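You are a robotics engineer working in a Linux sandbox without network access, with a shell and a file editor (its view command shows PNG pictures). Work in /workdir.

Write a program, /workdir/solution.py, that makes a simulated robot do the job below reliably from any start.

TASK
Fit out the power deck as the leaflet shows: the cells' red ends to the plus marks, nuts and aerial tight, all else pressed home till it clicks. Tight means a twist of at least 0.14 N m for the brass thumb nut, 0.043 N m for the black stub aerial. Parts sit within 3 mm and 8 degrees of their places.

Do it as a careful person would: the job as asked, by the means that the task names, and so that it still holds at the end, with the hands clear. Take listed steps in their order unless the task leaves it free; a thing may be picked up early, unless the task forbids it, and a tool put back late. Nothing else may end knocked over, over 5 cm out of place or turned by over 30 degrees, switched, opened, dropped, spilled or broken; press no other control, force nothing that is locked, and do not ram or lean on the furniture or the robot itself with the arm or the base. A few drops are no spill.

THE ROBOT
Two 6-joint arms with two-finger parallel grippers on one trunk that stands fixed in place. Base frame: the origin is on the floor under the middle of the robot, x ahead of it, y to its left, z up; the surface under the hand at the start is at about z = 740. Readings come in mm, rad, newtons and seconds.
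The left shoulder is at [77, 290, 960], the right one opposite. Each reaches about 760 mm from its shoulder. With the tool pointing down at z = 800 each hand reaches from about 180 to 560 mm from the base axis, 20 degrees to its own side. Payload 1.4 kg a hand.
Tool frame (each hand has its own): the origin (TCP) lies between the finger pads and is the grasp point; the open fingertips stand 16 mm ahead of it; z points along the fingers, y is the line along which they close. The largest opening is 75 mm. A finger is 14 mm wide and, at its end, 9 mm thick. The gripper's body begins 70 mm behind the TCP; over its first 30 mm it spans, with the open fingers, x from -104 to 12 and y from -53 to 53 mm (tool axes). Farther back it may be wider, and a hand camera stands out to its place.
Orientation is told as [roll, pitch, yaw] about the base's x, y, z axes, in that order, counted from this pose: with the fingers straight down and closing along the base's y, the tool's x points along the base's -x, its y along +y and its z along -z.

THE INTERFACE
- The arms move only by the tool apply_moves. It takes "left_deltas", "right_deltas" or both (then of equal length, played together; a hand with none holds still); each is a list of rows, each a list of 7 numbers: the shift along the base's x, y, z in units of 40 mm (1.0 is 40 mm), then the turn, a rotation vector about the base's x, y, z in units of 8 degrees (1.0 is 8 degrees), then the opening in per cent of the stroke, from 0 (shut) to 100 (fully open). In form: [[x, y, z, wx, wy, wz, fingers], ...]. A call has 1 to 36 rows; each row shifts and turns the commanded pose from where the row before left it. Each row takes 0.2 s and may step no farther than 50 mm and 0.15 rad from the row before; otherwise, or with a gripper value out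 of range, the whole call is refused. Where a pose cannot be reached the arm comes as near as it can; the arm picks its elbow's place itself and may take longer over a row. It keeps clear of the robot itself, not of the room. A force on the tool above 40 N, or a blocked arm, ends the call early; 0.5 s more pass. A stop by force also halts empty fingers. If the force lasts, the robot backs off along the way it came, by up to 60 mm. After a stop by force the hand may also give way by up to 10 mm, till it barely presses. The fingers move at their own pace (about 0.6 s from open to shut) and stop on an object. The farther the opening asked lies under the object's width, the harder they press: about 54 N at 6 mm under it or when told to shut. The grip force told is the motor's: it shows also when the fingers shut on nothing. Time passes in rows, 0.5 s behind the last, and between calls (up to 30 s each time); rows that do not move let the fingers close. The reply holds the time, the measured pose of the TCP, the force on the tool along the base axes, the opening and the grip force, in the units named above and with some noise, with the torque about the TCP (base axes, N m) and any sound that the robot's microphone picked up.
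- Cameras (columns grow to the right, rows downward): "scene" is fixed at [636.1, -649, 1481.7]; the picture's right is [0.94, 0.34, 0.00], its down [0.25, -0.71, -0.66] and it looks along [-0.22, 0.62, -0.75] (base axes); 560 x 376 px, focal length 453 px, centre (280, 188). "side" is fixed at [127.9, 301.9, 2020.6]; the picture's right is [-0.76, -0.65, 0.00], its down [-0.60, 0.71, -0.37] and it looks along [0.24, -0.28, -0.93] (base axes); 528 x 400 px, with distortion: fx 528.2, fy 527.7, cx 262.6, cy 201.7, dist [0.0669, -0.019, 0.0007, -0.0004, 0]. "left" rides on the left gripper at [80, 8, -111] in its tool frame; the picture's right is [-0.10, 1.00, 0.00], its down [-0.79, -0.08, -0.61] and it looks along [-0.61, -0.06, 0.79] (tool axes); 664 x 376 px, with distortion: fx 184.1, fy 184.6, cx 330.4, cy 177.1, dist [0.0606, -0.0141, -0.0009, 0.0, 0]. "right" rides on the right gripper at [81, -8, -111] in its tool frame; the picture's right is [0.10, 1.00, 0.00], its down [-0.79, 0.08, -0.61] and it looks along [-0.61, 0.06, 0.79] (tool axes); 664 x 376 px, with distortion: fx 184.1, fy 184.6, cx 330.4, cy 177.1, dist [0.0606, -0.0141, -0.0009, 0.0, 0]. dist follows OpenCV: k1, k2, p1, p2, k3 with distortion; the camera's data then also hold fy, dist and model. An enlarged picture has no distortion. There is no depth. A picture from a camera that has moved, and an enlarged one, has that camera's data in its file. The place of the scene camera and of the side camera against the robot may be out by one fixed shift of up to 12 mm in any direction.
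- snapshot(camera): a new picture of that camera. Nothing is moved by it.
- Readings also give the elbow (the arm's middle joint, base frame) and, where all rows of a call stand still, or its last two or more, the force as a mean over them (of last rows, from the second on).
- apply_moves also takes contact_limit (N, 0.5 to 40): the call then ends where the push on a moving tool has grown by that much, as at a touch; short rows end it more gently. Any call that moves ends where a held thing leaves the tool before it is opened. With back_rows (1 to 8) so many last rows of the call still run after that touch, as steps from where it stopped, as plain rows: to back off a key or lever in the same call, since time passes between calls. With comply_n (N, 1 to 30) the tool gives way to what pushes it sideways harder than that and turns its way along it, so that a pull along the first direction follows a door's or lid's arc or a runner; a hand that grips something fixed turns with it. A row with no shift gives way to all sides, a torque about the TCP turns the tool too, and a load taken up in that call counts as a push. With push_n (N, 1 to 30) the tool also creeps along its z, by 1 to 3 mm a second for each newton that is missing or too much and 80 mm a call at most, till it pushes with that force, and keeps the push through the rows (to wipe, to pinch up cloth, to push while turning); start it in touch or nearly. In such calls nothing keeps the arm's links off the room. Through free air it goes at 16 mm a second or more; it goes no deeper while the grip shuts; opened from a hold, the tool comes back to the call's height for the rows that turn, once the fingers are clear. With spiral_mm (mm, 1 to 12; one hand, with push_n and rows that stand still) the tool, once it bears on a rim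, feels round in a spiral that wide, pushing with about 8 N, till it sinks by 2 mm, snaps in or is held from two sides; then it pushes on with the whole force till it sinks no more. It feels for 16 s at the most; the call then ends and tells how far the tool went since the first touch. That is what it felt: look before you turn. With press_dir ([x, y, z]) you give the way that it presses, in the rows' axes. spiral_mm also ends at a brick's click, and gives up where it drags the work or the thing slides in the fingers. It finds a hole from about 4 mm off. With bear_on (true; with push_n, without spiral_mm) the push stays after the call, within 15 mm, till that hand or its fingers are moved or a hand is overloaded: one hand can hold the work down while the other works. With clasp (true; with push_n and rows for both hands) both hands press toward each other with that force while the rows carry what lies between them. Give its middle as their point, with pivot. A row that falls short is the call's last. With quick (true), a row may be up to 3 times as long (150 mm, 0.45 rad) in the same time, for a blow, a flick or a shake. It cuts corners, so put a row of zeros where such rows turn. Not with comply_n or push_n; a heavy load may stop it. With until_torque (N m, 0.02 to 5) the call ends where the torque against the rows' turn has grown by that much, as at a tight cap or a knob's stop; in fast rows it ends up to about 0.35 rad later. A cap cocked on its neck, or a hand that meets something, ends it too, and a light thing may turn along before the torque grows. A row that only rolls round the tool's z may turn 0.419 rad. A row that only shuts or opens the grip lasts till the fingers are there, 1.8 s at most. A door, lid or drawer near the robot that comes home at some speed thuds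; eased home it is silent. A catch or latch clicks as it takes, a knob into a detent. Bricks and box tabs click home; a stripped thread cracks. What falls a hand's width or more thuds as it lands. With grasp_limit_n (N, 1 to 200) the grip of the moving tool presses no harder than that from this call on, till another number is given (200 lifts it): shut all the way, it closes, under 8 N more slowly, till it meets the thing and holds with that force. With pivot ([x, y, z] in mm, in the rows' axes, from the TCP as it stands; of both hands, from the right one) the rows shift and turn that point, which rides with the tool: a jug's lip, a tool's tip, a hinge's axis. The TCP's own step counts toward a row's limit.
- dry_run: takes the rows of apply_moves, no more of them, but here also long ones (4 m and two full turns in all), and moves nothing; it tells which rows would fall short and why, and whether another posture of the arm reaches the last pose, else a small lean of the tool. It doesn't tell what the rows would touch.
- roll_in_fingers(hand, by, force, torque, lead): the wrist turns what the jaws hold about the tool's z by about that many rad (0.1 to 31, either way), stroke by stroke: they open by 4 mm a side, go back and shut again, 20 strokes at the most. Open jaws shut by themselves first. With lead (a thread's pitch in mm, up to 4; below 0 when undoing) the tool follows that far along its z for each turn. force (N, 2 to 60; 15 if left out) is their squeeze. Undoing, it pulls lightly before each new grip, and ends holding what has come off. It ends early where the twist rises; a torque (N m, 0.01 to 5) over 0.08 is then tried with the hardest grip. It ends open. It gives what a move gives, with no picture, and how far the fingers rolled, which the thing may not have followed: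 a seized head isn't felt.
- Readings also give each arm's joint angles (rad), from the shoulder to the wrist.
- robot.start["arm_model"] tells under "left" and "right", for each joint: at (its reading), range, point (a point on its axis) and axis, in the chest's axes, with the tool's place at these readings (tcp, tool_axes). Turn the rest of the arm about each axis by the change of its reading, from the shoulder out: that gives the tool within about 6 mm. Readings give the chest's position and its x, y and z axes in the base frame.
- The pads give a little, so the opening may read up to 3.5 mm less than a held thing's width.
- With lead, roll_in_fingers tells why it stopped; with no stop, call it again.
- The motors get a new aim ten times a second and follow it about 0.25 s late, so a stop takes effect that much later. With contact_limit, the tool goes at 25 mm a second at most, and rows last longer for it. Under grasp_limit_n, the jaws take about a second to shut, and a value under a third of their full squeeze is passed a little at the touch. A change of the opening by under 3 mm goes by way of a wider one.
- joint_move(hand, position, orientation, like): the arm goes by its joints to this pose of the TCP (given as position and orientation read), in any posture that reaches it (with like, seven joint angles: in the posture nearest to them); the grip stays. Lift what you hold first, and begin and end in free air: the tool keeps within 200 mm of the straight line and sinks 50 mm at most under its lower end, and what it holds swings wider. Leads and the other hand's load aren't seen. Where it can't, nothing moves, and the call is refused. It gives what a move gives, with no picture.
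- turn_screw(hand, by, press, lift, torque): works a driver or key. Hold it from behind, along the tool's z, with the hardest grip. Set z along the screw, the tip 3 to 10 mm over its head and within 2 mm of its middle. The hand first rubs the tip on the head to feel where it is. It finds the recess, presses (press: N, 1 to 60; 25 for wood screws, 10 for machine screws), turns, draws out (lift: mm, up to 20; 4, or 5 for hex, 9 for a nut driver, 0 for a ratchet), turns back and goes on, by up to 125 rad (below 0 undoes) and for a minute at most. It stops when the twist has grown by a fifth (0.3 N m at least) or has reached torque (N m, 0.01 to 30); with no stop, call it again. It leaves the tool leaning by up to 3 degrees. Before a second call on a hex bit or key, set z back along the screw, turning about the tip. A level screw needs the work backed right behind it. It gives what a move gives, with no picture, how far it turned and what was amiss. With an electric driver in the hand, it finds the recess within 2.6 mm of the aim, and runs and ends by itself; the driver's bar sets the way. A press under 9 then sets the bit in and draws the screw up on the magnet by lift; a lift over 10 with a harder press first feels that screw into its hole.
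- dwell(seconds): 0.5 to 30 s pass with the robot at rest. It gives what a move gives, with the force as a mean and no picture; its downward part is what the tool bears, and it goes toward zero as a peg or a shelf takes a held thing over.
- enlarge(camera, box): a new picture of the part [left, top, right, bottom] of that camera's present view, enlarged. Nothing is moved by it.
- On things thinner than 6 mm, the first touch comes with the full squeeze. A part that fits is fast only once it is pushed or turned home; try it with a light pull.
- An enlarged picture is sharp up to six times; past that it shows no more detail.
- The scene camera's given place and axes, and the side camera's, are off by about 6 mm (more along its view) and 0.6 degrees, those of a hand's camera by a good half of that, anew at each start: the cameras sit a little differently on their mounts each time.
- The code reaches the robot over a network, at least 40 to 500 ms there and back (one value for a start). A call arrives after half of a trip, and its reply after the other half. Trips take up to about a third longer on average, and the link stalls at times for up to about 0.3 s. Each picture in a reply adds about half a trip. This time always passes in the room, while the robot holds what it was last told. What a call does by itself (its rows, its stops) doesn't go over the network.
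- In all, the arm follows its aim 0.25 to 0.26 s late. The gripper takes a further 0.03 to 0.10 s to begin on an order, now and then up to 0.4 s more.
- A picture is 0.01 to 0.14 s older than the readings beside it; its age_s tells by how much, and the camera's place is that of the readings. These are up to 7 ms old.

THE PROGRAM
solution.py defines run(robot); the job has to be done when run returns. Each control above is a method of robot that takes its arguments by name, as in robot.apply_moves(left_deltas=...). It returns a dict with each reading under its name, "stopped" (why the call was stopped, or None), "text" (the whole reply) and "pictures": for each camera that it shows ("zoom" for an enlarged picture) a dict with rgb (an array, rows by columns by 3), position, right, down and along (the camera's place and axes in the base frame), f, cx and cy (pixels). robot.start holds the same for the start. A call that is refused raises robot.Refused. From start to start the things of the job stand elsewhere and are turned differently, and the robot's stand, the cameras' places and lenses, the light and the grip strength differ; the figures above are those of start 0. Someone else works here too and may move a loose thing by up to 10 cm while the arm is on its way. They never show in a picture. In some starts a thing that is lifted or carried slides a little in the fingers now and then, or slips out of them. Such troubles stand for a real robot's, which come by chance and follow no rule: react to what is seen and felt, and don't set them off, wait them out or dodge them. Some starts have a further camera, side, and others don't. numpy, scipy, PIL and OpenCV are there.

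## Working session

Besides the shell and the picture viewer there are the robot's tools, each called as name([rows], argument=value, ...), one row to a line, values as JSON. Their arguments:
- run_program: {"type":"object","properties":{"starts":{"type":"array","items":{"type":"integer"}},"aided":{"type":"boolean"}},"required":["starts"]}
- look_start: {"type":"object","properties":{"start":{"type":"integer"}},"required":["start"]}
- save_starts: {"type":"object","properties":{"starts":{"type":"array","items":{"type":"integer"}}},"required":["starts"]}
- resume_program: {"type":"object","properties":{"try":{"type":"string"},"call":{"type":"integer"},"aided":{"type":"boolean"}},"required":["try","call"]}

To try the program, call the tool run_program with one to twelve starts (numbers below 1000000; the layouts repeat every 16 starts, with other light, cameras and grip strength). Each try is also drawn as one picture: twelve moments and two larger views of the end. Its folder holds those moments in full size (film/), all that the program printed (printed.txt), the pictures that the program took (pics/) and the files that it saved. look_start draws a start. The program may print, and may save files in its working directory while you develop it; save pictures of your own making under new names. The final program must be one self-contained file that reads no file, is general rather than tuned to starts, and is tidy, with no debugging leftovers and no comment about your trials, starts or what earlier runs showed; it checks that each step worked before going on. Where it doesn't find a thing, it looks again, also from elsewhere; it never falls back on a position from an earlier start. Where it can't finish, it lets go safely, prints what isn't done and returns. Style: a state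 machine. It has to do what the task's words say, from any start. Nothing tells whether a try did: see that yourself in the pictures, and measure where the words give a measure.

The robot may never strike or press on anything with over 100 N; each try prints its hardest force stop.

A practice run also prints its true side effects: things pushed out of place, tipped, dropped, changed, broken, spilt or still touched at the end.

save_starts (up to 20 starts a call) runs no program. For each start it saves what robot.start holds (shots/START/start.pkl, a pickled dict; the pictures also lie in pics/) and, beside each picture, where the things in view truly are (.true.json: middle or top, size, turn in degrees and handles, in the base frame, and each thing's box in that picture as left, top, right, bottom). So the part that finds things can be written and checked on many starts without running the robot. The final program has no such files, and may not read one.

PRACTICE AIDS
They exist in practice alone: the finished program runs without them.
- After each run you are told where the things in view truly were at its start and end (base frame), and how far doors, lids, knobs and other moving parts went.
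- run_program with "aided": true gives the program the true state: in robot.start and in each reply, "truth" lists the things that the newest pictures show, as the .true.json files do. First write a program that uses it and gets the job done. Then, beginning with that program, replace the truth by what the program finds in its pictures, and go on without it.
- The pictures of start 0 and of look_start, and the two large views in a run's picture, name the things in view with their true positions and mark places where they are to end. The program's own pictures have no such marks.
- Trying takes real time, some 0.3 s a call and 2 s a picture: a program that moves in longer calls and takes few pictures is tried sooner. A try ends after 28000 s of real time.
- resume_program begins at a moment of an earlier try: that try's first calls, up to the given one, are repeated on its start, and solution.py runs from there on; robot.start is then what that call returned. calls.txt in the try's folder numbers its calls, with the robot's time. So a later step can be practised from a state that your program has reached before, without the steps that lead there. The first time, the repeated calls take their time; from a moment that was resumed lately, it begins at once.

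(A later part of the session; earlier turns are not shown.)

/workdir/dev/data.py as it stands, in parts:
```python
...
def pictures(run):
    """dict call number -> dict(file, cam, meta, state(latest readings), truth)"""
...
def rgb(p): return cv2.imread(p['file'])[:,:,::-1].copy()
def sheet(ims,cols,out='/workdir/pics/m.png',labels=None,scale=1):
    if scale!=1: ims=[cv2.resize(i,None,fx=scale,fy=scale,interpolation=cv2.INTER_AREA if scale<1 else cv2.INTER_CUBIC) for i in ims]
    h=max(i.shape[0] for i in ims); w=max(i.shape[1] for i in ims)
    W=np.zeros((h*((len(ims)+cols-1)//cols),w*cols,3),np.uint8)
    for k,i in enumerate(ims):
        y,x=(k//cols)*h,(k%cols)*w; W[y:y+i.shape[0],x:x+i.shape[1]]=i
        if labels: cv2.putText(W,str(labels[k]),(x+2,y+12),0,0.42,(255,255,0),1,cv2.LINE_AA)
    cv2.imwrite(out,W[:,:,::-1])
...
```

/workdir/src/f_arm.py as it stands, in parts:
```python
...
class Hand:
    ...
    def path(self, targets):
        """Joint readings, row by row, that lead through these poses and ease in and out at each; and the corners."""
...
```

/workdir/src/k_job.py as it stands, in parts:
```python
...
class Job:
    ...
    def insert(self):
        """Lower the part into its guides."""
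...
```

```bash
cd /workdir; grep -v -E "^[0-9]+ (sight|route)" runs/029_start811/dbg.txt | cut -c1-190 | head -130
```

```text
 env {'OPENBLAS_NUM_THREADS': '1', 'OMP_NUM_THREADS': '1'} 2 2 /workdir/runs/029_start811
23 errors left 111 [1.01 1.01 0.98] [-5.58 -0.45 -0.62  0.38 -0.19  0.66 -0.29  0.12 -0.67 -0.01 -1.25 -0.06  0.41 -0.4   2.11  1.25 -0.09 -0.06  0.04 -0.02 -0.03 -0.06 -1.26  0.14  4.    0.
46 errors right 110 [0.98 1.01 1.01] [-10.59   1.43   2.02  -1.18  -0.24  -0.59  -0.27  -2.49   1.36  -3.2   -2.18   0.64   1.68  -0.23   0.55   0.84  -0.06   0.07   0.03  -0.02   0.03  -0.0
46 == choose  t 1689.3 cpu 29
48   result red fuse 0.58 [-0.6  -0.51 -6.42] [-1.83 -2.18  0.72] False
50 observe right [20.  5. -9.] [('arming link', 0.51), ('stand', 0.36), ('relay', 0.35)]
52 observe right [35. -5. -9.] []
54 observe right [30.  0. -9.] []
56 observe right [-110.  140.   -9.] [('receiver', 0.91)]
58 observe right [160. -95.  -9.] [('aerial', 0.89)]
60 observe right [220. 180.  -9.] [('relay', 0.96), ('arming link', 0.86)]
63 observe left [-165.  -20.   -9.] []
65 observe left [-275.  -95.   -9.] []
67 observe left [-110.    0.   -9.] [('receiver', 0.92)]
70 observe right [360.  50.  -9.] [('aerial', 0.82)]
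72 observe right [ 340. -105.   -9.] [('relay', 0.38)]
74 observe right [ 75. 325.  -9.] [('relay', 0.98)]
77 observe left [-280.  290.   -9.] []
79 observe left [-390.  160.   -9.] []
82 observe right [415. 195.  -9.] []
85 observe left [-450.   60.   -9.] []
87 observe left [-460. -100.   -9.] []
90 observe right [270. 395.  -9.] []
93 observe left [-380. -140.   -9.] []
93 == choose  t 1836.8 cpu 74
95 observe left [20.  5. -9.] []
97 observe left [ 5. -5. -9.] []
99 observe left [10. -5. -9.] [('arming link', 0.37)]
101 observe left [ 60. 180.  -9.] [('relay', 0.98), ('arming link', 0.81), ('stand', 0.78), ('relay', 0.4), ('receiver', 0.34)]
103 observe left [ -55. -110.   -9.] []
105 observe left [280. -80.  -9.] []
107 observe left [-245.  125.   -9.] [('receiver', 0.87)]
109 observe left [-290.  -45.   -9.] []
112 observe right [355. 130.  -9.] [('aerial', 0.9)]
114 observe right [ 85. 340.  -9.] [('relay', 0.95), ('arming link', 0.81)]
117 observe left [-180.  335.   -9.] []
119 observe left [-225. -130.   -9.] []
122 observe right [430.  50.  -9.] []
124 observe right [245. 360.  -9.] []
127 observe left [-370.  250.   -9.] []
129 observe left [-445.   50.   -9.] []
132 observe right [ 205. -140.   -9.] []
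135 observe left [-460. -130.   -9.] []
135 == choose  t 1961.9 cpu 103
138   result red fuse 0.57 [-0.95  0.03 -5.75] [-1.89 -1.13  0.31] False
140 observe right [20.  5. -9.] []
142 observe right [ 25. -10.  -9.] []
144 observe right [20. -5. -9.] []
146 observe right [  85. -110.   -9.] []
148 observe right [-20. 190.  -9.] [('relay', 0.97), ('receiver', 0.9), ('arming link', 0.82)]
150 observe right [-235.  -65.   -9.] []
152 observe right [285. 115.  -9.] []
154 observe right [325. -60.  -9.] [('relay', 0.38), ('relay', 0.36), ('relay', 0.35)]
157 observe left [-305.  145.   -9.] []
159 observe left [-120.    0.   -9.] [('relay', 0.47)]
162 observe right [ 90. 345.  -9.] []
165 observe left [-175.  355.   -9.] []
168 observe right [350. 270.  -9.] []
171 observe left [-405.   75.   -9.] []
174 observe right [ 265. -135.   -9.] []
176 observe right [-175. -135.   -9.] []
178 observe right [465.  20.  -9.] [('relay', 0.31)]
181 observe left [-310.  355.   -9.] []
183 observe left [-475.    5.   -9.] []
183 == choose  t 2119.1 cpu 139
185 observe left [20.  5. -9.] []
187 observe left [ 5.  0. -9.] []
189 observe left [ 5.  0. -9.] []
191 observe left [-125.  -95.   -9.] []
194 observe right [200. 110.  -9.] [('aerial', 0.98)]
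197 observe left [-175.  185.   -9.] [('receiver', 0.87)]
200 observe right [285. -10.  -9.] [('aerial', 0.89)]
202 observe right [105. 290.  -9.] [('relay', 0.97), ('arming link', 0.94)]
205 observe left [-305.   70.   -9.] []
207 observe left [-305.  -90.   -9.] []
210 observe right [ 340. -115.   -9.] []
212 observe right [405. 165.  -9.] []
215 observe left [-190.  365.   -9.] []
217 observe left [-375.  255.   -9.] []
220 observe right [315. 355.  -9.] []
222 observe right [485.  15.  -9.] [('relay', 0.49), ('relay', 0.43), ('relay', 0.37)]
225 observe left [-485.   60.   -9.] []
225 == choose  t 2240.3 cpu 163
228   result red fuse 0.61 [-0.36 -1.02 -6.49] [-2.56 -4.64  1.44] False
230 observe right [20.  5. -9.] []
232 observe right [35.  0. -9.] []
234 observe right [35.  0. -9.] []
236 observe right [-165.    5.   -9.] []
238 observe right [205. -75.  -9.] [('aerial', 0.89)]
240 observe right [135. 210.  -9.] [('arming link', 0.8)]
243 observe left [-95. 285.  -9.] []
245 observe left [-115.    0.   -9.] []
248 observe right [310. 155.  -9.] [('aerial', 0.9)]
250 observe right [350. -80.  -9.] [('relay', 0.37), ('relay', 0.36)]
253 observe left [-360.  -65.   -9.] []
256 observe right [385.  85.  -9.] [('aerial', 0.89)]
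259 observe left [-420.  105.   -9.] []
262 observe right [280. 360.  -9.] []
265 observe left [-295. -130.   -9.] []
267 observe left [-120.  185.   -9.] [('relay', 0.96), ('receiver', 0.84)]
270 observe right [ 430. -135.   -9.] []
273 observe left [-245.  390.   -9.] []
273 == choose  t 2378.5 cpu 190
275 observe left [20.  5. -9.] []
277 observe left [10.  0. -9.] []
279 observe left [-150.  105.   -9.] [('receiver', 0.85)]
281 observe left [220. -10.  -9.] [('aerial', 0.88)]
283 observe left [-170.  -90.   -9.] []
286 observe right [ 30. 265.  -9.] [('relay', 0.99), ('arming link', 0.92)]
289 observe left [-310.   70.   -9.] []
291 observe left [-325.  -85.   -9.] []
294 observe right [260. 235.  -9.] []
296 observe right [400. -75.  -9.] [('relay', 0.4), ('relay', 0.36)]
299 observe left [-275.  310.   -9.] [('receiver', 0.91)]
302 observe right [170. 145.  -9.] [('relay', 0.98), ('arming link', 0.92)]
305 observe left [-460.   55.   -9.] []
307 observe left [-435. -115.   -9.] []
310 observe right [ 325. -140.   -9.] []
312 observe right [455. 140.  -9.] []
314 observe right [-30. 180.  -9.] [('relay', 0.96), ('receiver', 0.91), ('arming link', 0.73)]
317 observe left [-345.  270.   -9.] []
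317 == choose  t 2517.7 cpu 220
319 END the red fuse was not found ['red fuse'] ear 8 1
319 cpu 219.63 {}
```

```bash
cd /workdir && export OPENBLAS_NUM_THREADS=1; grep -E "^[0-9]+ +(said|route)" runs/029_start811/dbg.txt | head -24 | tr '\n' '|'; echo; ls runs/029_start811/pics | grep png | head -30 | tr '\n' ' '; python3 - <<'EOF'
import sys; sys.path.insert(0,'/workdir/dev')
from data import *
P=pictures('029_start811'); ns=[n for n in P if n<52]; print(ns)
ims=[cv2.imread(f'/workdir/runs/027_start811/pics/{n:03d}_zoom.png')[:,:,::-1] for n in (728,731,735)]
sel=[n for n in ns if n>4][2::4][:4]+[48,50]
sheet(ims+[rgb(P[n]) for n in sel],3,labels=['027:728','027:731','027:735']+sel,scale=.85)
EOF
```

```text
7 route left 0 0 0 0 0|9 route left 0 0 0 0 0|11 route left 0 0 0 0 0|13 route left 0 0 0 0 0|15 route left 0 0 0 0 0|17 route left 0 0 0 0 0|19 route left 0 0 0 0 0|21 route left 0 0 0 0 0|27 route left 0 0 0 0 0|28 route right 0 0 0 0 0|30 route right 0 0 0 0 0|32 route right 0 0 0 0 0|34 route right 0 0 0 0 0|36 route right 0 0 0 0 0|39 route right 0 0 0 0 0|41 route right 0 0 0 0 0|44 route right 0 0 0 0 0|46 route right 0 0 0 0 0|48 route right 0 0 0 0 0|50 route right 0 0 0 0 0|52 route right 0 0 0 0 0|54 route right 0 0 0 0 0|56 route right 0 0 0 0 0|58 route right 0 0 0 0 0|
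1002_zoom.png 1005_zoom.png 1008_zoom.png 1010_zoom.png 1013_zoom.png 1016_zoom.png 1019_zoom.png 1021_zoom.png 1023_zoom.png 1025_zoom.png 1027_zoom.png 1030_zoom.png 1033_zoom.png 1035_zoom.png 1038_zoom.png 1040_zoom.png 1043_zoom.png 1046_zoom.png 1049_zoom.png 1051_zoom.png 1054_zoom.png 1056_zoom.png 1058_zoom.png 1062_zoom.png 735_zoom.png 737_left.png 738_right.png 740_zoom.png 742_zoom.png 744_zoom.png [2, 3, 5, 7, 9, 11, 13, 15, 17, 19, 21, 23, 25, 27, 30, 32, 34, 36, 39, 41, 44, 46, 48, 50]
```

View /workdir/pics/m.png

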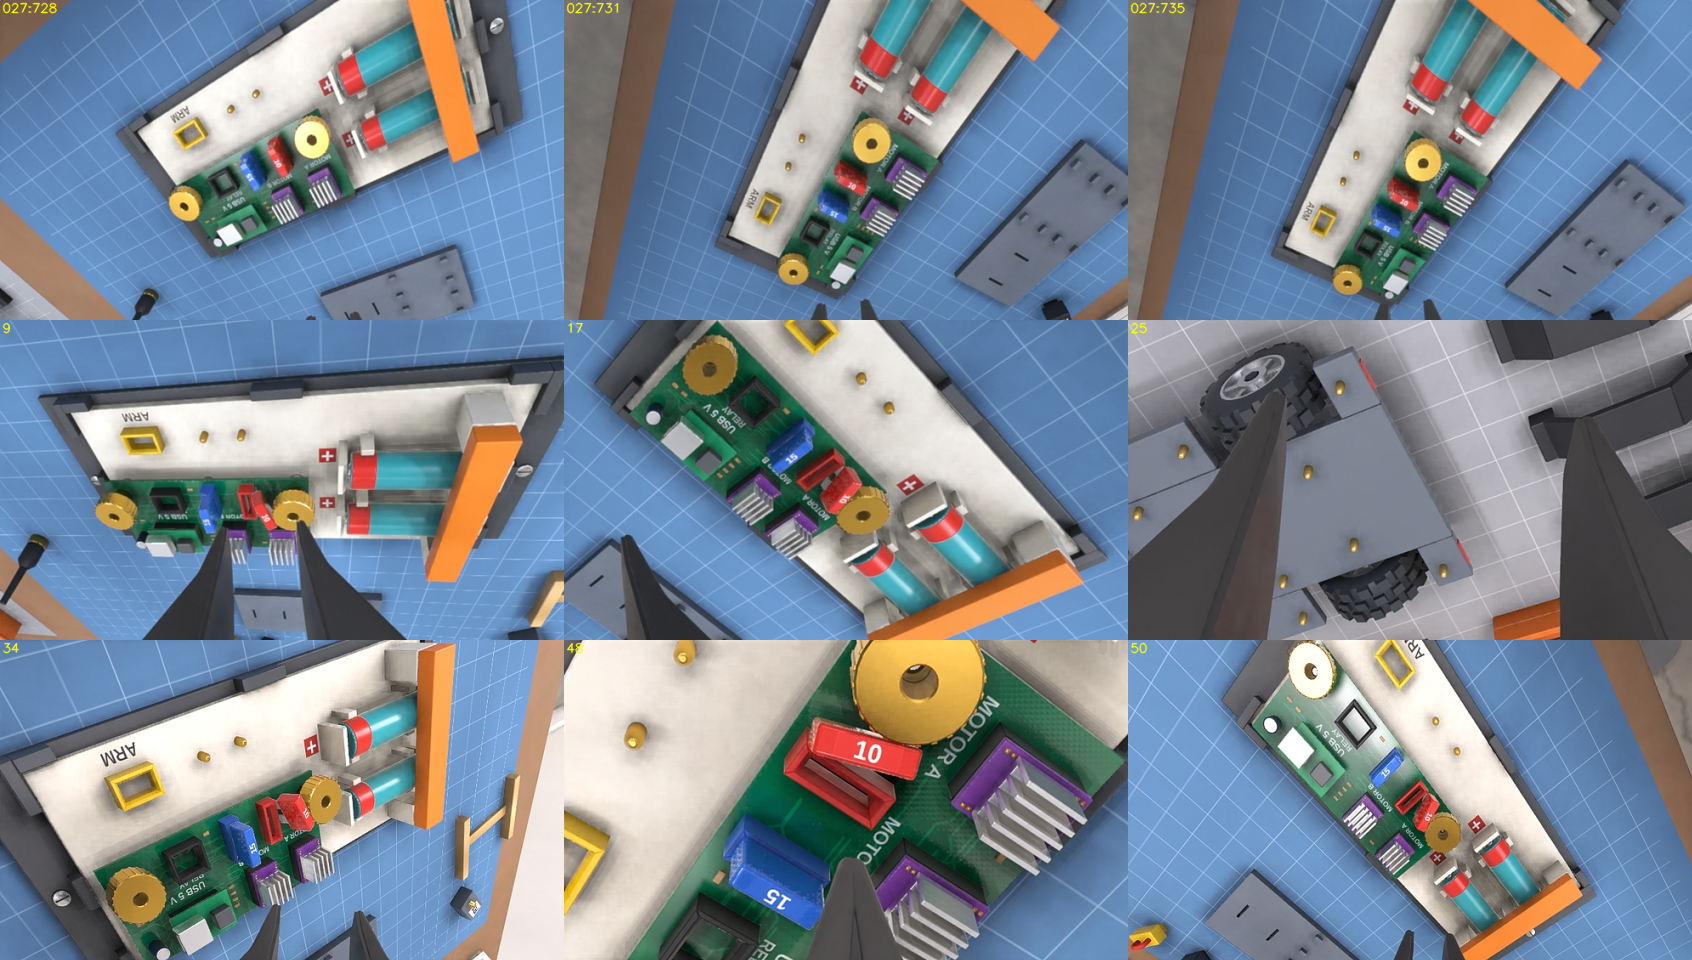

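```bash
cd /workdir && python3 - <<'EOF'
import sys; sys.path.insert(0,'/workdir/dev')
from data import *
f=lambda r,n: cv2.imread(f'/workdir/runs/{r}/pics/{n}.png')[:,:,::-1]
sheet([f('027_start811','735_zoom'),f('029_start811','735_zoom')],2,labels=['027:735','029:735'],scale=1.2)
EOF
ls runs | tail -4; head -8 runs/029_start811/calls.txt; sed -n 675,684p runs/029_start811/calls.txt
```

```text
027_start948
027_start965
027_start982
029_start811
1 0.4 s enlarge
2 3.4 s enlarge
3 10.4 s apply_moves
4 10.6 s enlarge
5 12.6 s apply_moves
6 13.1 s enlarge
7 19.4 s apply_moves
8 23.0 s apply_moves
675 1525.2 s enlarge
676 1527.7 s apply_moves
677 1528.3 s enlarge
678 1530.1 s dwell
679 1530.7 s snapshot
680 1531.4 s snapshot
681 1533.9 s apply_moves
682 1534.4 s enlarge
683 1536.6 s apply_moves
684 1537.1 s enlarge
```

View /workdir/pics/m.png

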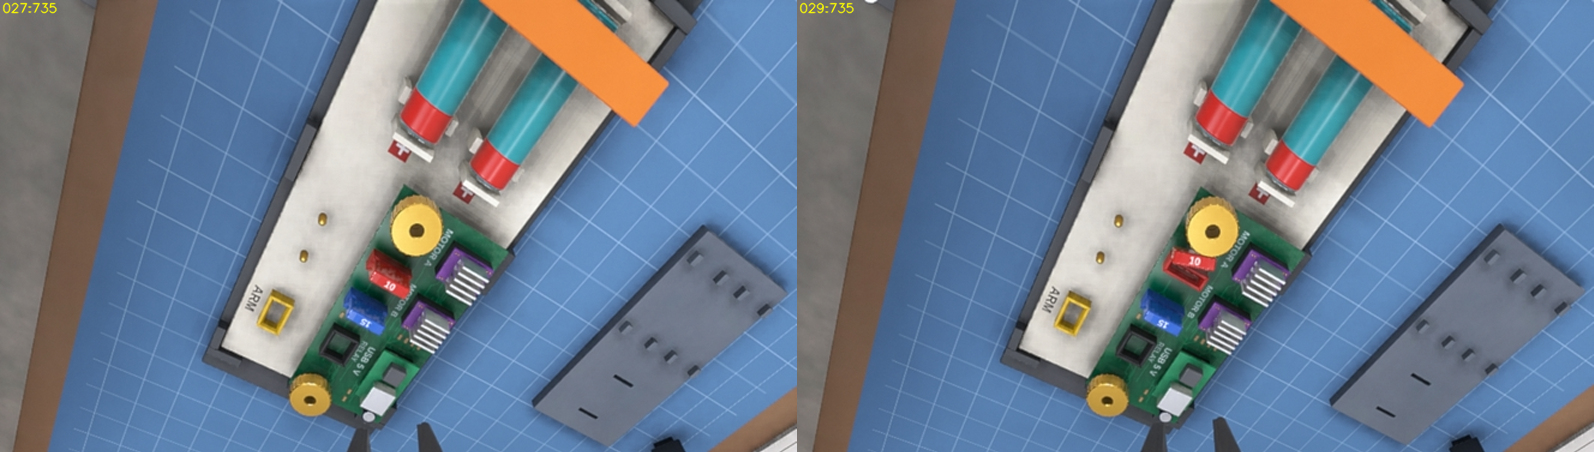

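```bash
cd /workdir; ls; cat dev/final.sh; diff -r src old/src_027
```

```text
__pycache__
dev
mont.py
old
pics
runs
shots
solution.py
src
start0
t1.py
#!/bin/bash
# final.sh : build the tidy solution.py from src
cd /workdir; cat src/[a-z]_*.py | grep -v '  # dev$' > solution.py; python3 -m py_compile solution.py && wc -l solution.py; grep -n '\blog(' solution.py
diff -r src/k_job.py old/src_027/k_job.py
185,195d184
<     def pressing_pose(self, goal):
<         """The least cost of pressing on top of the part at this pose, the hand for it and the pose of its shut fingers."""
<         planner = self.planner(Thing(self.part.kind, goal), -1.0)
<         top = apply(goal, self.part.kind.button) + [0, 0, self.part.rise]
<         leans = [np.eye(3), *[turn(angle) for turn in (rot_x, rot_y) for angle in (-0.2, 0.2)]]
<         tools = [pose(top, rot_z(yaw_of(goal) + yaw * DEG) @ lean @ TOOL_DOWN) @ pose([0, 0, -16])
<                  for yaw in range(0, 360, 15) for lean in leans]
<         costs = [(planner.cost(hand, shifted(tool, 2 * DOWN), 0) + min(5, planner.cost(hand, tool, 8))
<                   + 30 * (1 + tool[2, 2]) + apart(tool, hand.tool) / 300, hand, tool) for hand in self.able_hands for tool in tools]
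<         return min(costs, key=lambda option: option[0])
< 
294,307c283
<         return self.check_seat if part.tries and part.kind.clicks and part.searches % 2 else self.survey
< 
<     def check_seat(self):
<         """A part in a socket of its own colour hardly shows from afar, so look at its seat from close by."""
<         part = self.part
<         seat = part.seats[part.searches // 2 % len(part.seats)]
<         goal, part.rise = self.bench.goal(seat), 0.0
<         cost, hand, tool = self.pressing_pose(goal)
<         if cost == math.inf:
<             return self.survey
<         hand.opening = 0
<         self.travel(hand, shifted(tool, [0, 0, 22]))
<         self.move, part.placed = Move(0.0, hand, goal=goal, seat=seat), True
<         return self.inspect
---
>         return self.survey
620c596
<         if is_host or part.stood_pull or (part.pushes > 3 and there and part.rise < 1.8):
---
>         if is_host or part.stood_pull:
622,623c598
<         # With no click to go by, the part is gripped anew and tried with a pull.
<         self.thing, part.placed, part.seen_twice = match.thing, False, True
---
>         self.thing, part.placed = match.thing, False
630c605,612
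<         cost, hand, tool = self.pressing_pose(move.goal)
---
>         planner = self.planner(Thing(part.kind, move.goal), -1.0)
>         top = apply(move.goal, part.kind.button) + [0, 0, part.rise]
>         leans = [np.eye(3), *[turn(angle) for turn in (rot_x, rot_y) for angle in (-0.2, 0.2)]]
>         tools = [pose(top, rot_z(yaw_of(move.goal) + yaw * DEG) @ lean @ TOOL_DOWN) @ pose([0, 0, -16])
>                  for yaw in range(0, 360, 15) for lean in leans]
>         costs = [(planner.cost(hand, shifted(tool, 2 * DOWN), 0) + min(5, planner.cost(hand, tool, 8))
>                   + 30 * (1 + tool[2, 2]) + apart(tool, hand.tool) / 300, hand, tool) for hand in self.able_hands for tool in tools]
>         cost, hand, tool = min(costs, key=lambda option: option[0])
633c615
<         log('  push pose', cost, tool[:3, 1])  # dev
---
>         log('  push pose', cost, planner.obstacles.clearance(gripper(0), tool)[0], tool[:3, 1])  # dev
637c619
<         self.bench.view(hand, apply(tool, [0, 0, 16]), 110)
---
>         self.bench.view(hand, top, 110)
647,648c629
<         obstacles = self.bench.obstacles()
<         hand.grip(next((gap for gap in (34, 20, 8) if obstacles.clearance(gripper(gap), hand.tool)[0] > 2), 0))
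---
>         hand.grip(next((gap for gap in (34, 20, 8) if planner.obstacles.clearance(gripper(gap), hand.tool)[0] > 2), 0))
```

```bash
cd /workdir; sed -n 1,330p src/k_job.py
```

```text
# ---------------------------------------------------------------------------
# The job, as a state machine: each state is a method that returns the next
# ---------------------------------------------------------------------------

TIME_LIMIT = 6000
MOST_TRIES, MOST_SEARCHES, MOST_REPLANS, MOST_REVIEWS, MOST_TROUBLES = 20, 6, 5, 25, 60
PIVOT_GRIP, STROKE_GRIP = 2.5, 30


class Progress:
    """How far the work on one part has come, and what has been tried.

    Once the part is on its seat, `rise` is how much too high it shows and `felt_rise` how much too high it feels.
    """

    def __init__(self, seats, clicks):
        self.kind, self.seats, self.clicks_before = seats[0].kind, seats, clicks
        self.mishaps, self.puts, self.misses, self.probe = [], [], [], np.zeros(2)
        self.tries = self.searches = self.misgrips = self.pushes = 0
        self.slant = self.rise = self.twist = 0.0
        self.placed = self.stood_pull = self.in_review = self.seen_twice = False
        self.felt_rise = None

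    @property
    def tight(self):
        """Whether the part has taken well over the twist that is asked for."""
        return bool(self.kind.thread) and self.twist > 1.15 * self.kind.thread.tight + 0.04


def next_probe(misses, sight):
    """The likeliest place for a part's guides, given where they were not. Pictures are least sure along their sight."""
    grid = np.moveaxis(np.mgrid[-12:13, -12:13] / 4, 0, -1)
    along, across = grid @ unit(sight[:2]), grid @ unit([-sight[1], sight[0]])
    belief = np.exp(-np.hypot(along, across / 0.65))
    for miss in misses:
        belief *= 1 - 0.9 * np.exp(-((grid - miss) ** 2).sum(2) ** 2)
    return grid[np.unravel_index(ndimage.gaussian_filter(belief, 2.0).argmax(), belief.shape)]


class Job:

    def __init__(self, robot):
        self.ear = Ear()
        self.hands = [Hand(robot, side, self.ear) for side in ('left', 'right')]
        self.postures = [(kind, kind.usual) for kind in (*KINDS, STAND)]
        self.bench = self.part = self.thing = self.move = self.focus = self.sought = self.failure = None
        self.troubles, self.reviews, self.suspects = 0, 0, []

    # ----- what several states need -----

    @property
    def able_hands(self):
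        return [hand for hand in self.hands if hand.deck_sightings > 2]

    @property
    def empty_seats(self):
        return [seat for seat in SEATS if not self.bench or seat not in self.bench.fitted]

    @property
    def clicked(self):
        """Whether the present part has clicked, with no pop since."""
        return self.ear.last_click > self.part.clicks_before

    @property
    def clicks_owed(self):
        """How many of the fitted parts have popped loose, by the count of clicks and pops."""
        return sum(seat.kind.clicks for seat in self.bench.fitted) - self.ear.clicks + self.ear.pops

    def planner(self, thing, least_room):
        return Planner(self.bench, self.able_hands, thing, self.part.seats, self.part.mishaps, self.part.puts, least_room)

    def seat_at(self, where, slack=1):
        """The empty seat that a part at this pose sits in, and its goal there; or None."""
        kind = self.part.kind
        for seat, symmetry in itertools.product(self.part.seats, kind.symmetries):
            offset = difference(self.bench.goal(seat) @ symmetry, where) / slack
            if norm(offset[:2]) < 2 and offset[2] < kind.entry and norm(offset[3:]) < 9 * DEG:
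                return seat, self.bench.goal(seat) @ symmetry
        return None

    def travel(self, hand, target):
        """Bring a hand to a pose by a safe way, once the other is out of the way."""
        for other in self.hands:
            if other is not hand and norm(other.tool[:3, 3] - other.home[:3, 3]) > 40:
                other.swing(*route(other, self.bench.obstacles(), other.home))
        try:
            hand.swing(*route(hand, self.bench.obstacles(), target))
        except Trouble:
            hand.model.barred += [] if hand.held else [target]
            raise

    def look_at(self, point, slant=0.0):
        """Observe the bench round a point with the hand that sees it best, if there is a place to look from."""
        obstacles = self.bench.obstacles()
        options = [(*viewpoint(hand, obstacles, point, slant), hand) for hand in self.able_hands]
        _, tool, hand = min(options, key=lambda option: option[0] + 60 * (norm(option[2].tool - option[2].home) < 40))
        if tool is not None:
            hand.opening = 12
            self.travel(hand, tool)
            self.bench.observe(hand, point, [(kind, posture) for kind, posture in self.postures if self.bench.loose_count(kind)])

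    def widen_search(self, kind):
        """From now on look for parts of this kind however they may lie."""
        self.postures += [(kind, posture) for posture in kind.postures if (kind, posture) not in self.postures]

    def spot_deck(self, hand):
        """Search what a hand's camera shows for the deck; its pose, or None."""
        picture, rough = hand.look(apply(hand.tool, [-45, 0, 220]), 950), []
        cues = Cues(picture, 3, 10, picture.covered(hand.blockers()))
        for pixel in np.mgrid[30:picture.size[0]:60, 30:picture.size[1]:60].reshape(2, -1).T:
            place = ground(picture, hand.camera, pixel)
            if place[0] > 200 and min(norm((place - other.kinematics.foot)[:2]) for other in self.hands) < 540:
                rough.append(DECK.usual.match(cues, hand.camera, pixel))
        for score, where in sorted(rough, key=lambda match: -match[0])[:2]:
            if score:
                picture = hand.look(where[:3, 3], 500)
                guesses = [inv(hand.camera) @ where @ pose(turn=rot_z(flip)) for flip in (0, math.pi)]
                fits = [locate(picture, DECK.shape, guess, np.linalg.inv(spread(guess, 15, [3, 3, 5])), hand.blockers())
                        for guess in guesses]
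                worse, fit = sorted(fits, key=lambda fit: fit.score)
                log('deck', hand.side, worse.score, fit.score, fit.count)  # dev
                if fit.score > max(0.62, worse.score + 0.08) and fit.count > 300:
                    deck = level(hand.camera @ fit.pose, DECK_Z)
                    hand.model.learn(hand.q, hand.sense, deck, fit.pose, fit.doubt(0.25, 0.08))
                    return deck
        return None

    def measure_held(self, doubt, toward=(0, 0, 0), guesses=()):
        """Measure the held part between the fingers, near one of some guesses, and the hand against the deck."""
        hand, load = self.move.hand, self.move.hand.held
        view = self.bench.view(hand, apply(hand.tool, load.middle) + toward, 75 + 1.2 * load.kind.radius, deck_hides=False)
        tool, kind = hand.tool, load.kind

        def match_at(where, doubt, pitch, askew=False, search=True):
            lever = motion_at((tool @ where)[:3, 3] - apply(tool, [0, 0, 10]))
            across, roll = (1, 6) if askew else (0.4, 1)
            covariance = np.linalg.inv(spread(tool, [doubt, across, doubt], [roll, pitch, roll]))
            return Match(view, Thing(kind, tool @ where, lever @ covariance @ lever.T), search=search)

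        def matches():
            if kind in FUSES:
                # A fuse's top face fits at any slant, so its slants are tried one by one and weighed by the edges they explain.
                yield max((match_at(guess, doubt, 2) for guess in guesses or [load.pose]), key=lambda match: match.fit.support)
                slants = [load.pose @ turned_about(kind.middle, rot_y(slant * DEG)) for slant in range(-30, 31, 6)]
                yield max((match_at(slant, 6, 2) for slant in slants), key=lambda match: match.fit.support)
                return
            # A small part's pitch hardly shows, so it counts as unchanged unless another pitch fits far better.
            is_small = kind.radius < 22 or not kind.fold
            best = max((match_at(load.pose, doubt, 0.03 if is_small else 3 * doubt, search=search)
                        for search in (True, False) if search or kind.clicks), key=lambda match: match.merit)
            if is_small and best.fit.score < 0.89:
                best = best.or_far_better(match_at(load.pose, doubt, 3 * doubt), 0.11)
            if kind.clicks and best.fit.score < 0.65:
                best = best.or_far_better(match_at(load.pose, doubt, 6, askew=True), 0.2)
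            yield best
            yield match_at(load.pose, 6, 18 if kind.fold else 7)

        for match in matches():
            log('held', match.agreement, match.fit.score, difference(load.pose, inv(tool) @ match.thing.pose) / [1, 1, 1, DEG, DEG, DEG], hand.gap, load.gauged)  # dev
            if match.agreement > 0.4 and load.may_lie_at(inv(tool) @ match.thing.pose):
                load.update(inv(tool) @ match.thing.pose, hand.model.mount)
                break

    def has_slid(self):
        slid = untwist(self.move.hand.held.pose @ self.move.grasp.held)
        return norm(slid[:3]) > 4 or norm(slid[3:]) > 6 * DEG

    def offset(self):
        """How far the held part is from its goal."""
        return difference(self.move.goal, self.move.hand.tool @ self.move.hand.held.pose)

    def tool_for(self, shift):
        """The tool's pose that holds the part at its goal, shifted by so much."""
        return shifted(self.move.goal, shift) @ inv(self.move.hand.held.pose)

    def gauge_at(self, height):
        """Take in that the held part touches something at this height above its goal."""
        hand = self.move.hand
        log('  gauge', self.offset()[:3] @ self.bench.deck[:3, :3], height, hand.force)  # dev
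        hand.held.pose = inv(hand.tool) @ at_height(hand.tool @ hand.held.pose, hand.camera, self.move.goal[2, 3] + height)
        hand.held.gauged = True

    def pressing_pose(self, goal):
        """The least cost of pressing on top of the part at this pose, the hand for it and the pose of its shut fingers."""
        planner = self.planner(Thing(self.part.kind, goal), -1.0)
        top = apply(goal, self.part.kind.button) + [0, 0, self.part.rise]
        leans = [np.eye(3), *[turn(angle) for turn in (rot_x, rot_y) for angle in (-0.2, 0.2)]]
        tools = [pose(top, rot_z(yaw_of(goal) + yaw * DEG) @ lean @ TOOL_DOWN) @ pose([0, 0, -16])
                 for yaw in range(0, 360, 15) for lean in leans]
        costs = [(planner.cost(hand, shifted(tool, 2 * DOWN), 0) + min(5, planner.cost(hand, tool, 8))
                  + 30 * (1 + tool[2, 2]) + apart(tool, hand.tool) / 300, hand, tool) for hand in self.able_hands for tool in tools]
        return min(costs, key=lambda option: option[0])

    def comes_free(self, point):
        """Lift the held part a little. If its seat comes along, the part is caught in it and goes back down."""
        hand, kind = self.move.hand, self.part.kind
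        touch, pops = hand.tool, self.ear.pops
        hand.line(shifted(touch, [0, 0, min(6.5, kind.entry)]))
        raised = self.bench.raised(hand, point)
        log('  pull', raised, hand.force, hand.lag[:3], self.ear.pops - pops)  # dev
        if raised > 2.2 or (kind.thread and self.ear.pops > pops):
            hand.line(touch)
            return False
        return True

    def let_go(self, thing, extra=0.0):
        """Take the load off, open the fingers till they are free, and lift them clear of a thing."""
        hand = self.move.hand
        hand.line(hand.tool)
        width, hand.held = hand.held.width if hand.held else hand.gap, None
        hand.grip(width + 2 * RELEASE_PLAY + extra)
        for _ in range(3):
            if hand.squeeze > 1.5 and hand.gap > hand.opening - 1:
                log('  wedged', hand.gap, hand.opening, hand.squeeze)  # dev
                hand.grip(hand.gap + 4)
        top = apply(thing.pose, thing.kind.shape.corners)[:, 2].max()
        closing = hand.tool[:3, 1]
        up = closing * (closing @ DOWN) - DOWN
        hand.shift(up / up[2] * max(15, top + 10 - apply(hand.tool, [0, 0, 16])[2]), pace=8)

    # ----- states that get to know the bench -----

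    def find_deck(self):
        for azimuth in (None, 0.6, 0.0, -0.6, 1.0):
            for hand in sorted(self.hands, key=lambda hand: abs(hand.tool[1, 3])):
                if azimuth is not None:
                    facing = pose(hand.kinematics.foot, rot_z(-azimuth * np.sign(hand.kinematics.foot[1])))
                    hand.swing(facing @ pose([290, 0, 990], TOOL_DOWN))
                deck = self.spot_deck(hand)
                if deck is not None:
                    self.bench = Bench(deck)
                    return self.calibrate
                if azimuth is not None:
                    hand.swing(hand.home)
        return self.give_up('the deck was not found')

    def calibrate(self):
        """Let each arm learn its errors from pictures of its own fingers and of the deck."""
        bench = self.bench
        for hand in (hand for hand in self.hands if hand.deck_sightings < 8):
            for opening in (46, 26):
                hand.grip(opening)
                hand.sight(hand.look(apply(hand.tool, [0, 0, 10]), 80), fingertips(hand.gap), np.eye(4), on_tool=True)
            poses = calibration_poses(hand, bench)
            for _ in range(14):
                poses = [tool for tool in poses if hand.model.margin(tool) > 0.1]
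                if not poses or hand.deck_sightings >= 8:
                    break
                gains = [information_gain(hand, bench.deck, tool) - 0.002 * norm((tool - hand.tool)[:3, 3]) for tool in poses]
                self.travel(hand, poses.pop(int(np.argmax(gains))))
                picture = hand.look(bench.deck[:3, 3], 340)
                if hand.sight(picture, bench.assembly, bench.deck, hand.blockers()):
                    hand.balance = hand.balance * white_balance(picture, DECK.shape, inv(hand.camera) @ bench.deck) ** 0.6
            log('errors', hand.side, len(poses), hand.balance, hand.model.errors / np.where(hand.model.SPREAD > 1, 1, DEG))  # dev
        if not self.able_hands:
            return self.give_up('the cameras could not be set by the deck')
        self.focus, self.sought = bench.deck[:3, 3], {kind: bench.loose_count(kind) for kind in KINDS}
        return self.survey

    def survey(self):
        """Look over the bench, outward from the focus, till what is sought is found."""
        bench = self.bench
        missing = [kind for kind in self.sought if sum(t.quality > SURE for t in bench.loose(kind)) < self.sought[kind]]
        if not missing or self.failure:
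            return self.choose
        for thing in (t for kind in missing for t in bench.loose(kind) if t.quality <= SURE and not t.examined):
            thing.examined = True
            self.look_at(thing.middle)
            return self.survey
        distance = np.linalg.norm(bench.places - bench.deck[:3, 3], axis=2)
        reach = np.min([np.linalg.norm((bench.places - hand.kinematics.foot)[..., :2], axis=2) for hand in self.hands], 0)
        wanted = ndimage.binary_opening(~bench.seen & (distance < 500) & (reach < 680) & (bench.places[..., 0] > 180), np.ones((3, 3)))
        if not wanted.any():
            return self.choose
        worth = wanted * np.exp(-np.linalg.norm(bench.places - self.focus, axis=2) / 120)
        worth = ndimage.gaussian_filter(worth, (16, 8), mode='constant')
        best = np.unravel_index(worth.argmax(), worth.shape)
        self.look_at(bench.places[best], self.part.slant if self.part else 0.0)
        if (bench.seen & wanted).sum() < 100:
            bench.seen[max(best[0] - 25, 0):best[0] + 26, max(best[1] - 15, 0):best[1] + 16] = True
        return self.survey

    def search(self):
        """Start a new survey for a part that is not where it was thought to be, each time from another side."""
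        part = self.part
        part.searches += 1
        if part.searches > MOST_SEARCHES:
            return self.give_up(f'the {part.kind.name} was not found')
        self.widen_search(part.kind)
        self.sought, part.slant = {part.kind: 1}, (0.0, 0.6, -0.6)[(part.searches - 1) % 3]
        self.bench.seen[:] = False
        return self.check_seat if part.tries and part.kind.clicks and part.searches % 2 else self.survey

    def check_seat(self):
        """A part in a socket of its own colour hardly shows from afar, so look at its seat from close by."""
        part = self.part
        seat = part.seats[part.searches // 2 % len(part.seats)]
        goal, part.rise = self.bench.goal(seat), 0.0
        cost, hand, tool = self.pressing_pose(goal)
        if cost == math.inf:
            return self.survey
        hand.opening = 0
        self.travel(hand, shifted(tool, [0, 0, 22]))
        self.move, part.placed = Move(0.0, hand, goal=goal, seat=seat), True
        return self.inspect

    # ----- states that fetch a part -----

    def choose(self):
        """Take the leaflet's next part, and have a fresh look at where it lies."""
        self.move, seats = None, self.empty_seats
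        if not seats or self.failure:
            return self.finish
        if max(hand.time for hand in self.hands) > TIME_LIMIT:
            return self.give_up('the time is up')
        part = self.part = self.part or Progress([seat for seat in seats if seat.kind is seats[0].kind], self.ear.clicks)
        things = self.bench.loose(part.kind)
        if not things:
            return self.search
        self.focus = things[0].middle
        self.look_at(self.focus, part.slant)
        things = [thing for thing in self.bench.loose(part.kind) if thing.quality > (SURE if part.searches < 2 else 0.4)]
        if not things:
            return self.search
        self.thing = min(things, key=lambda thing: norm(thing.middle - self.focus))
        self.thing.pose = self.thing.settled().pose
        return self.plan
```

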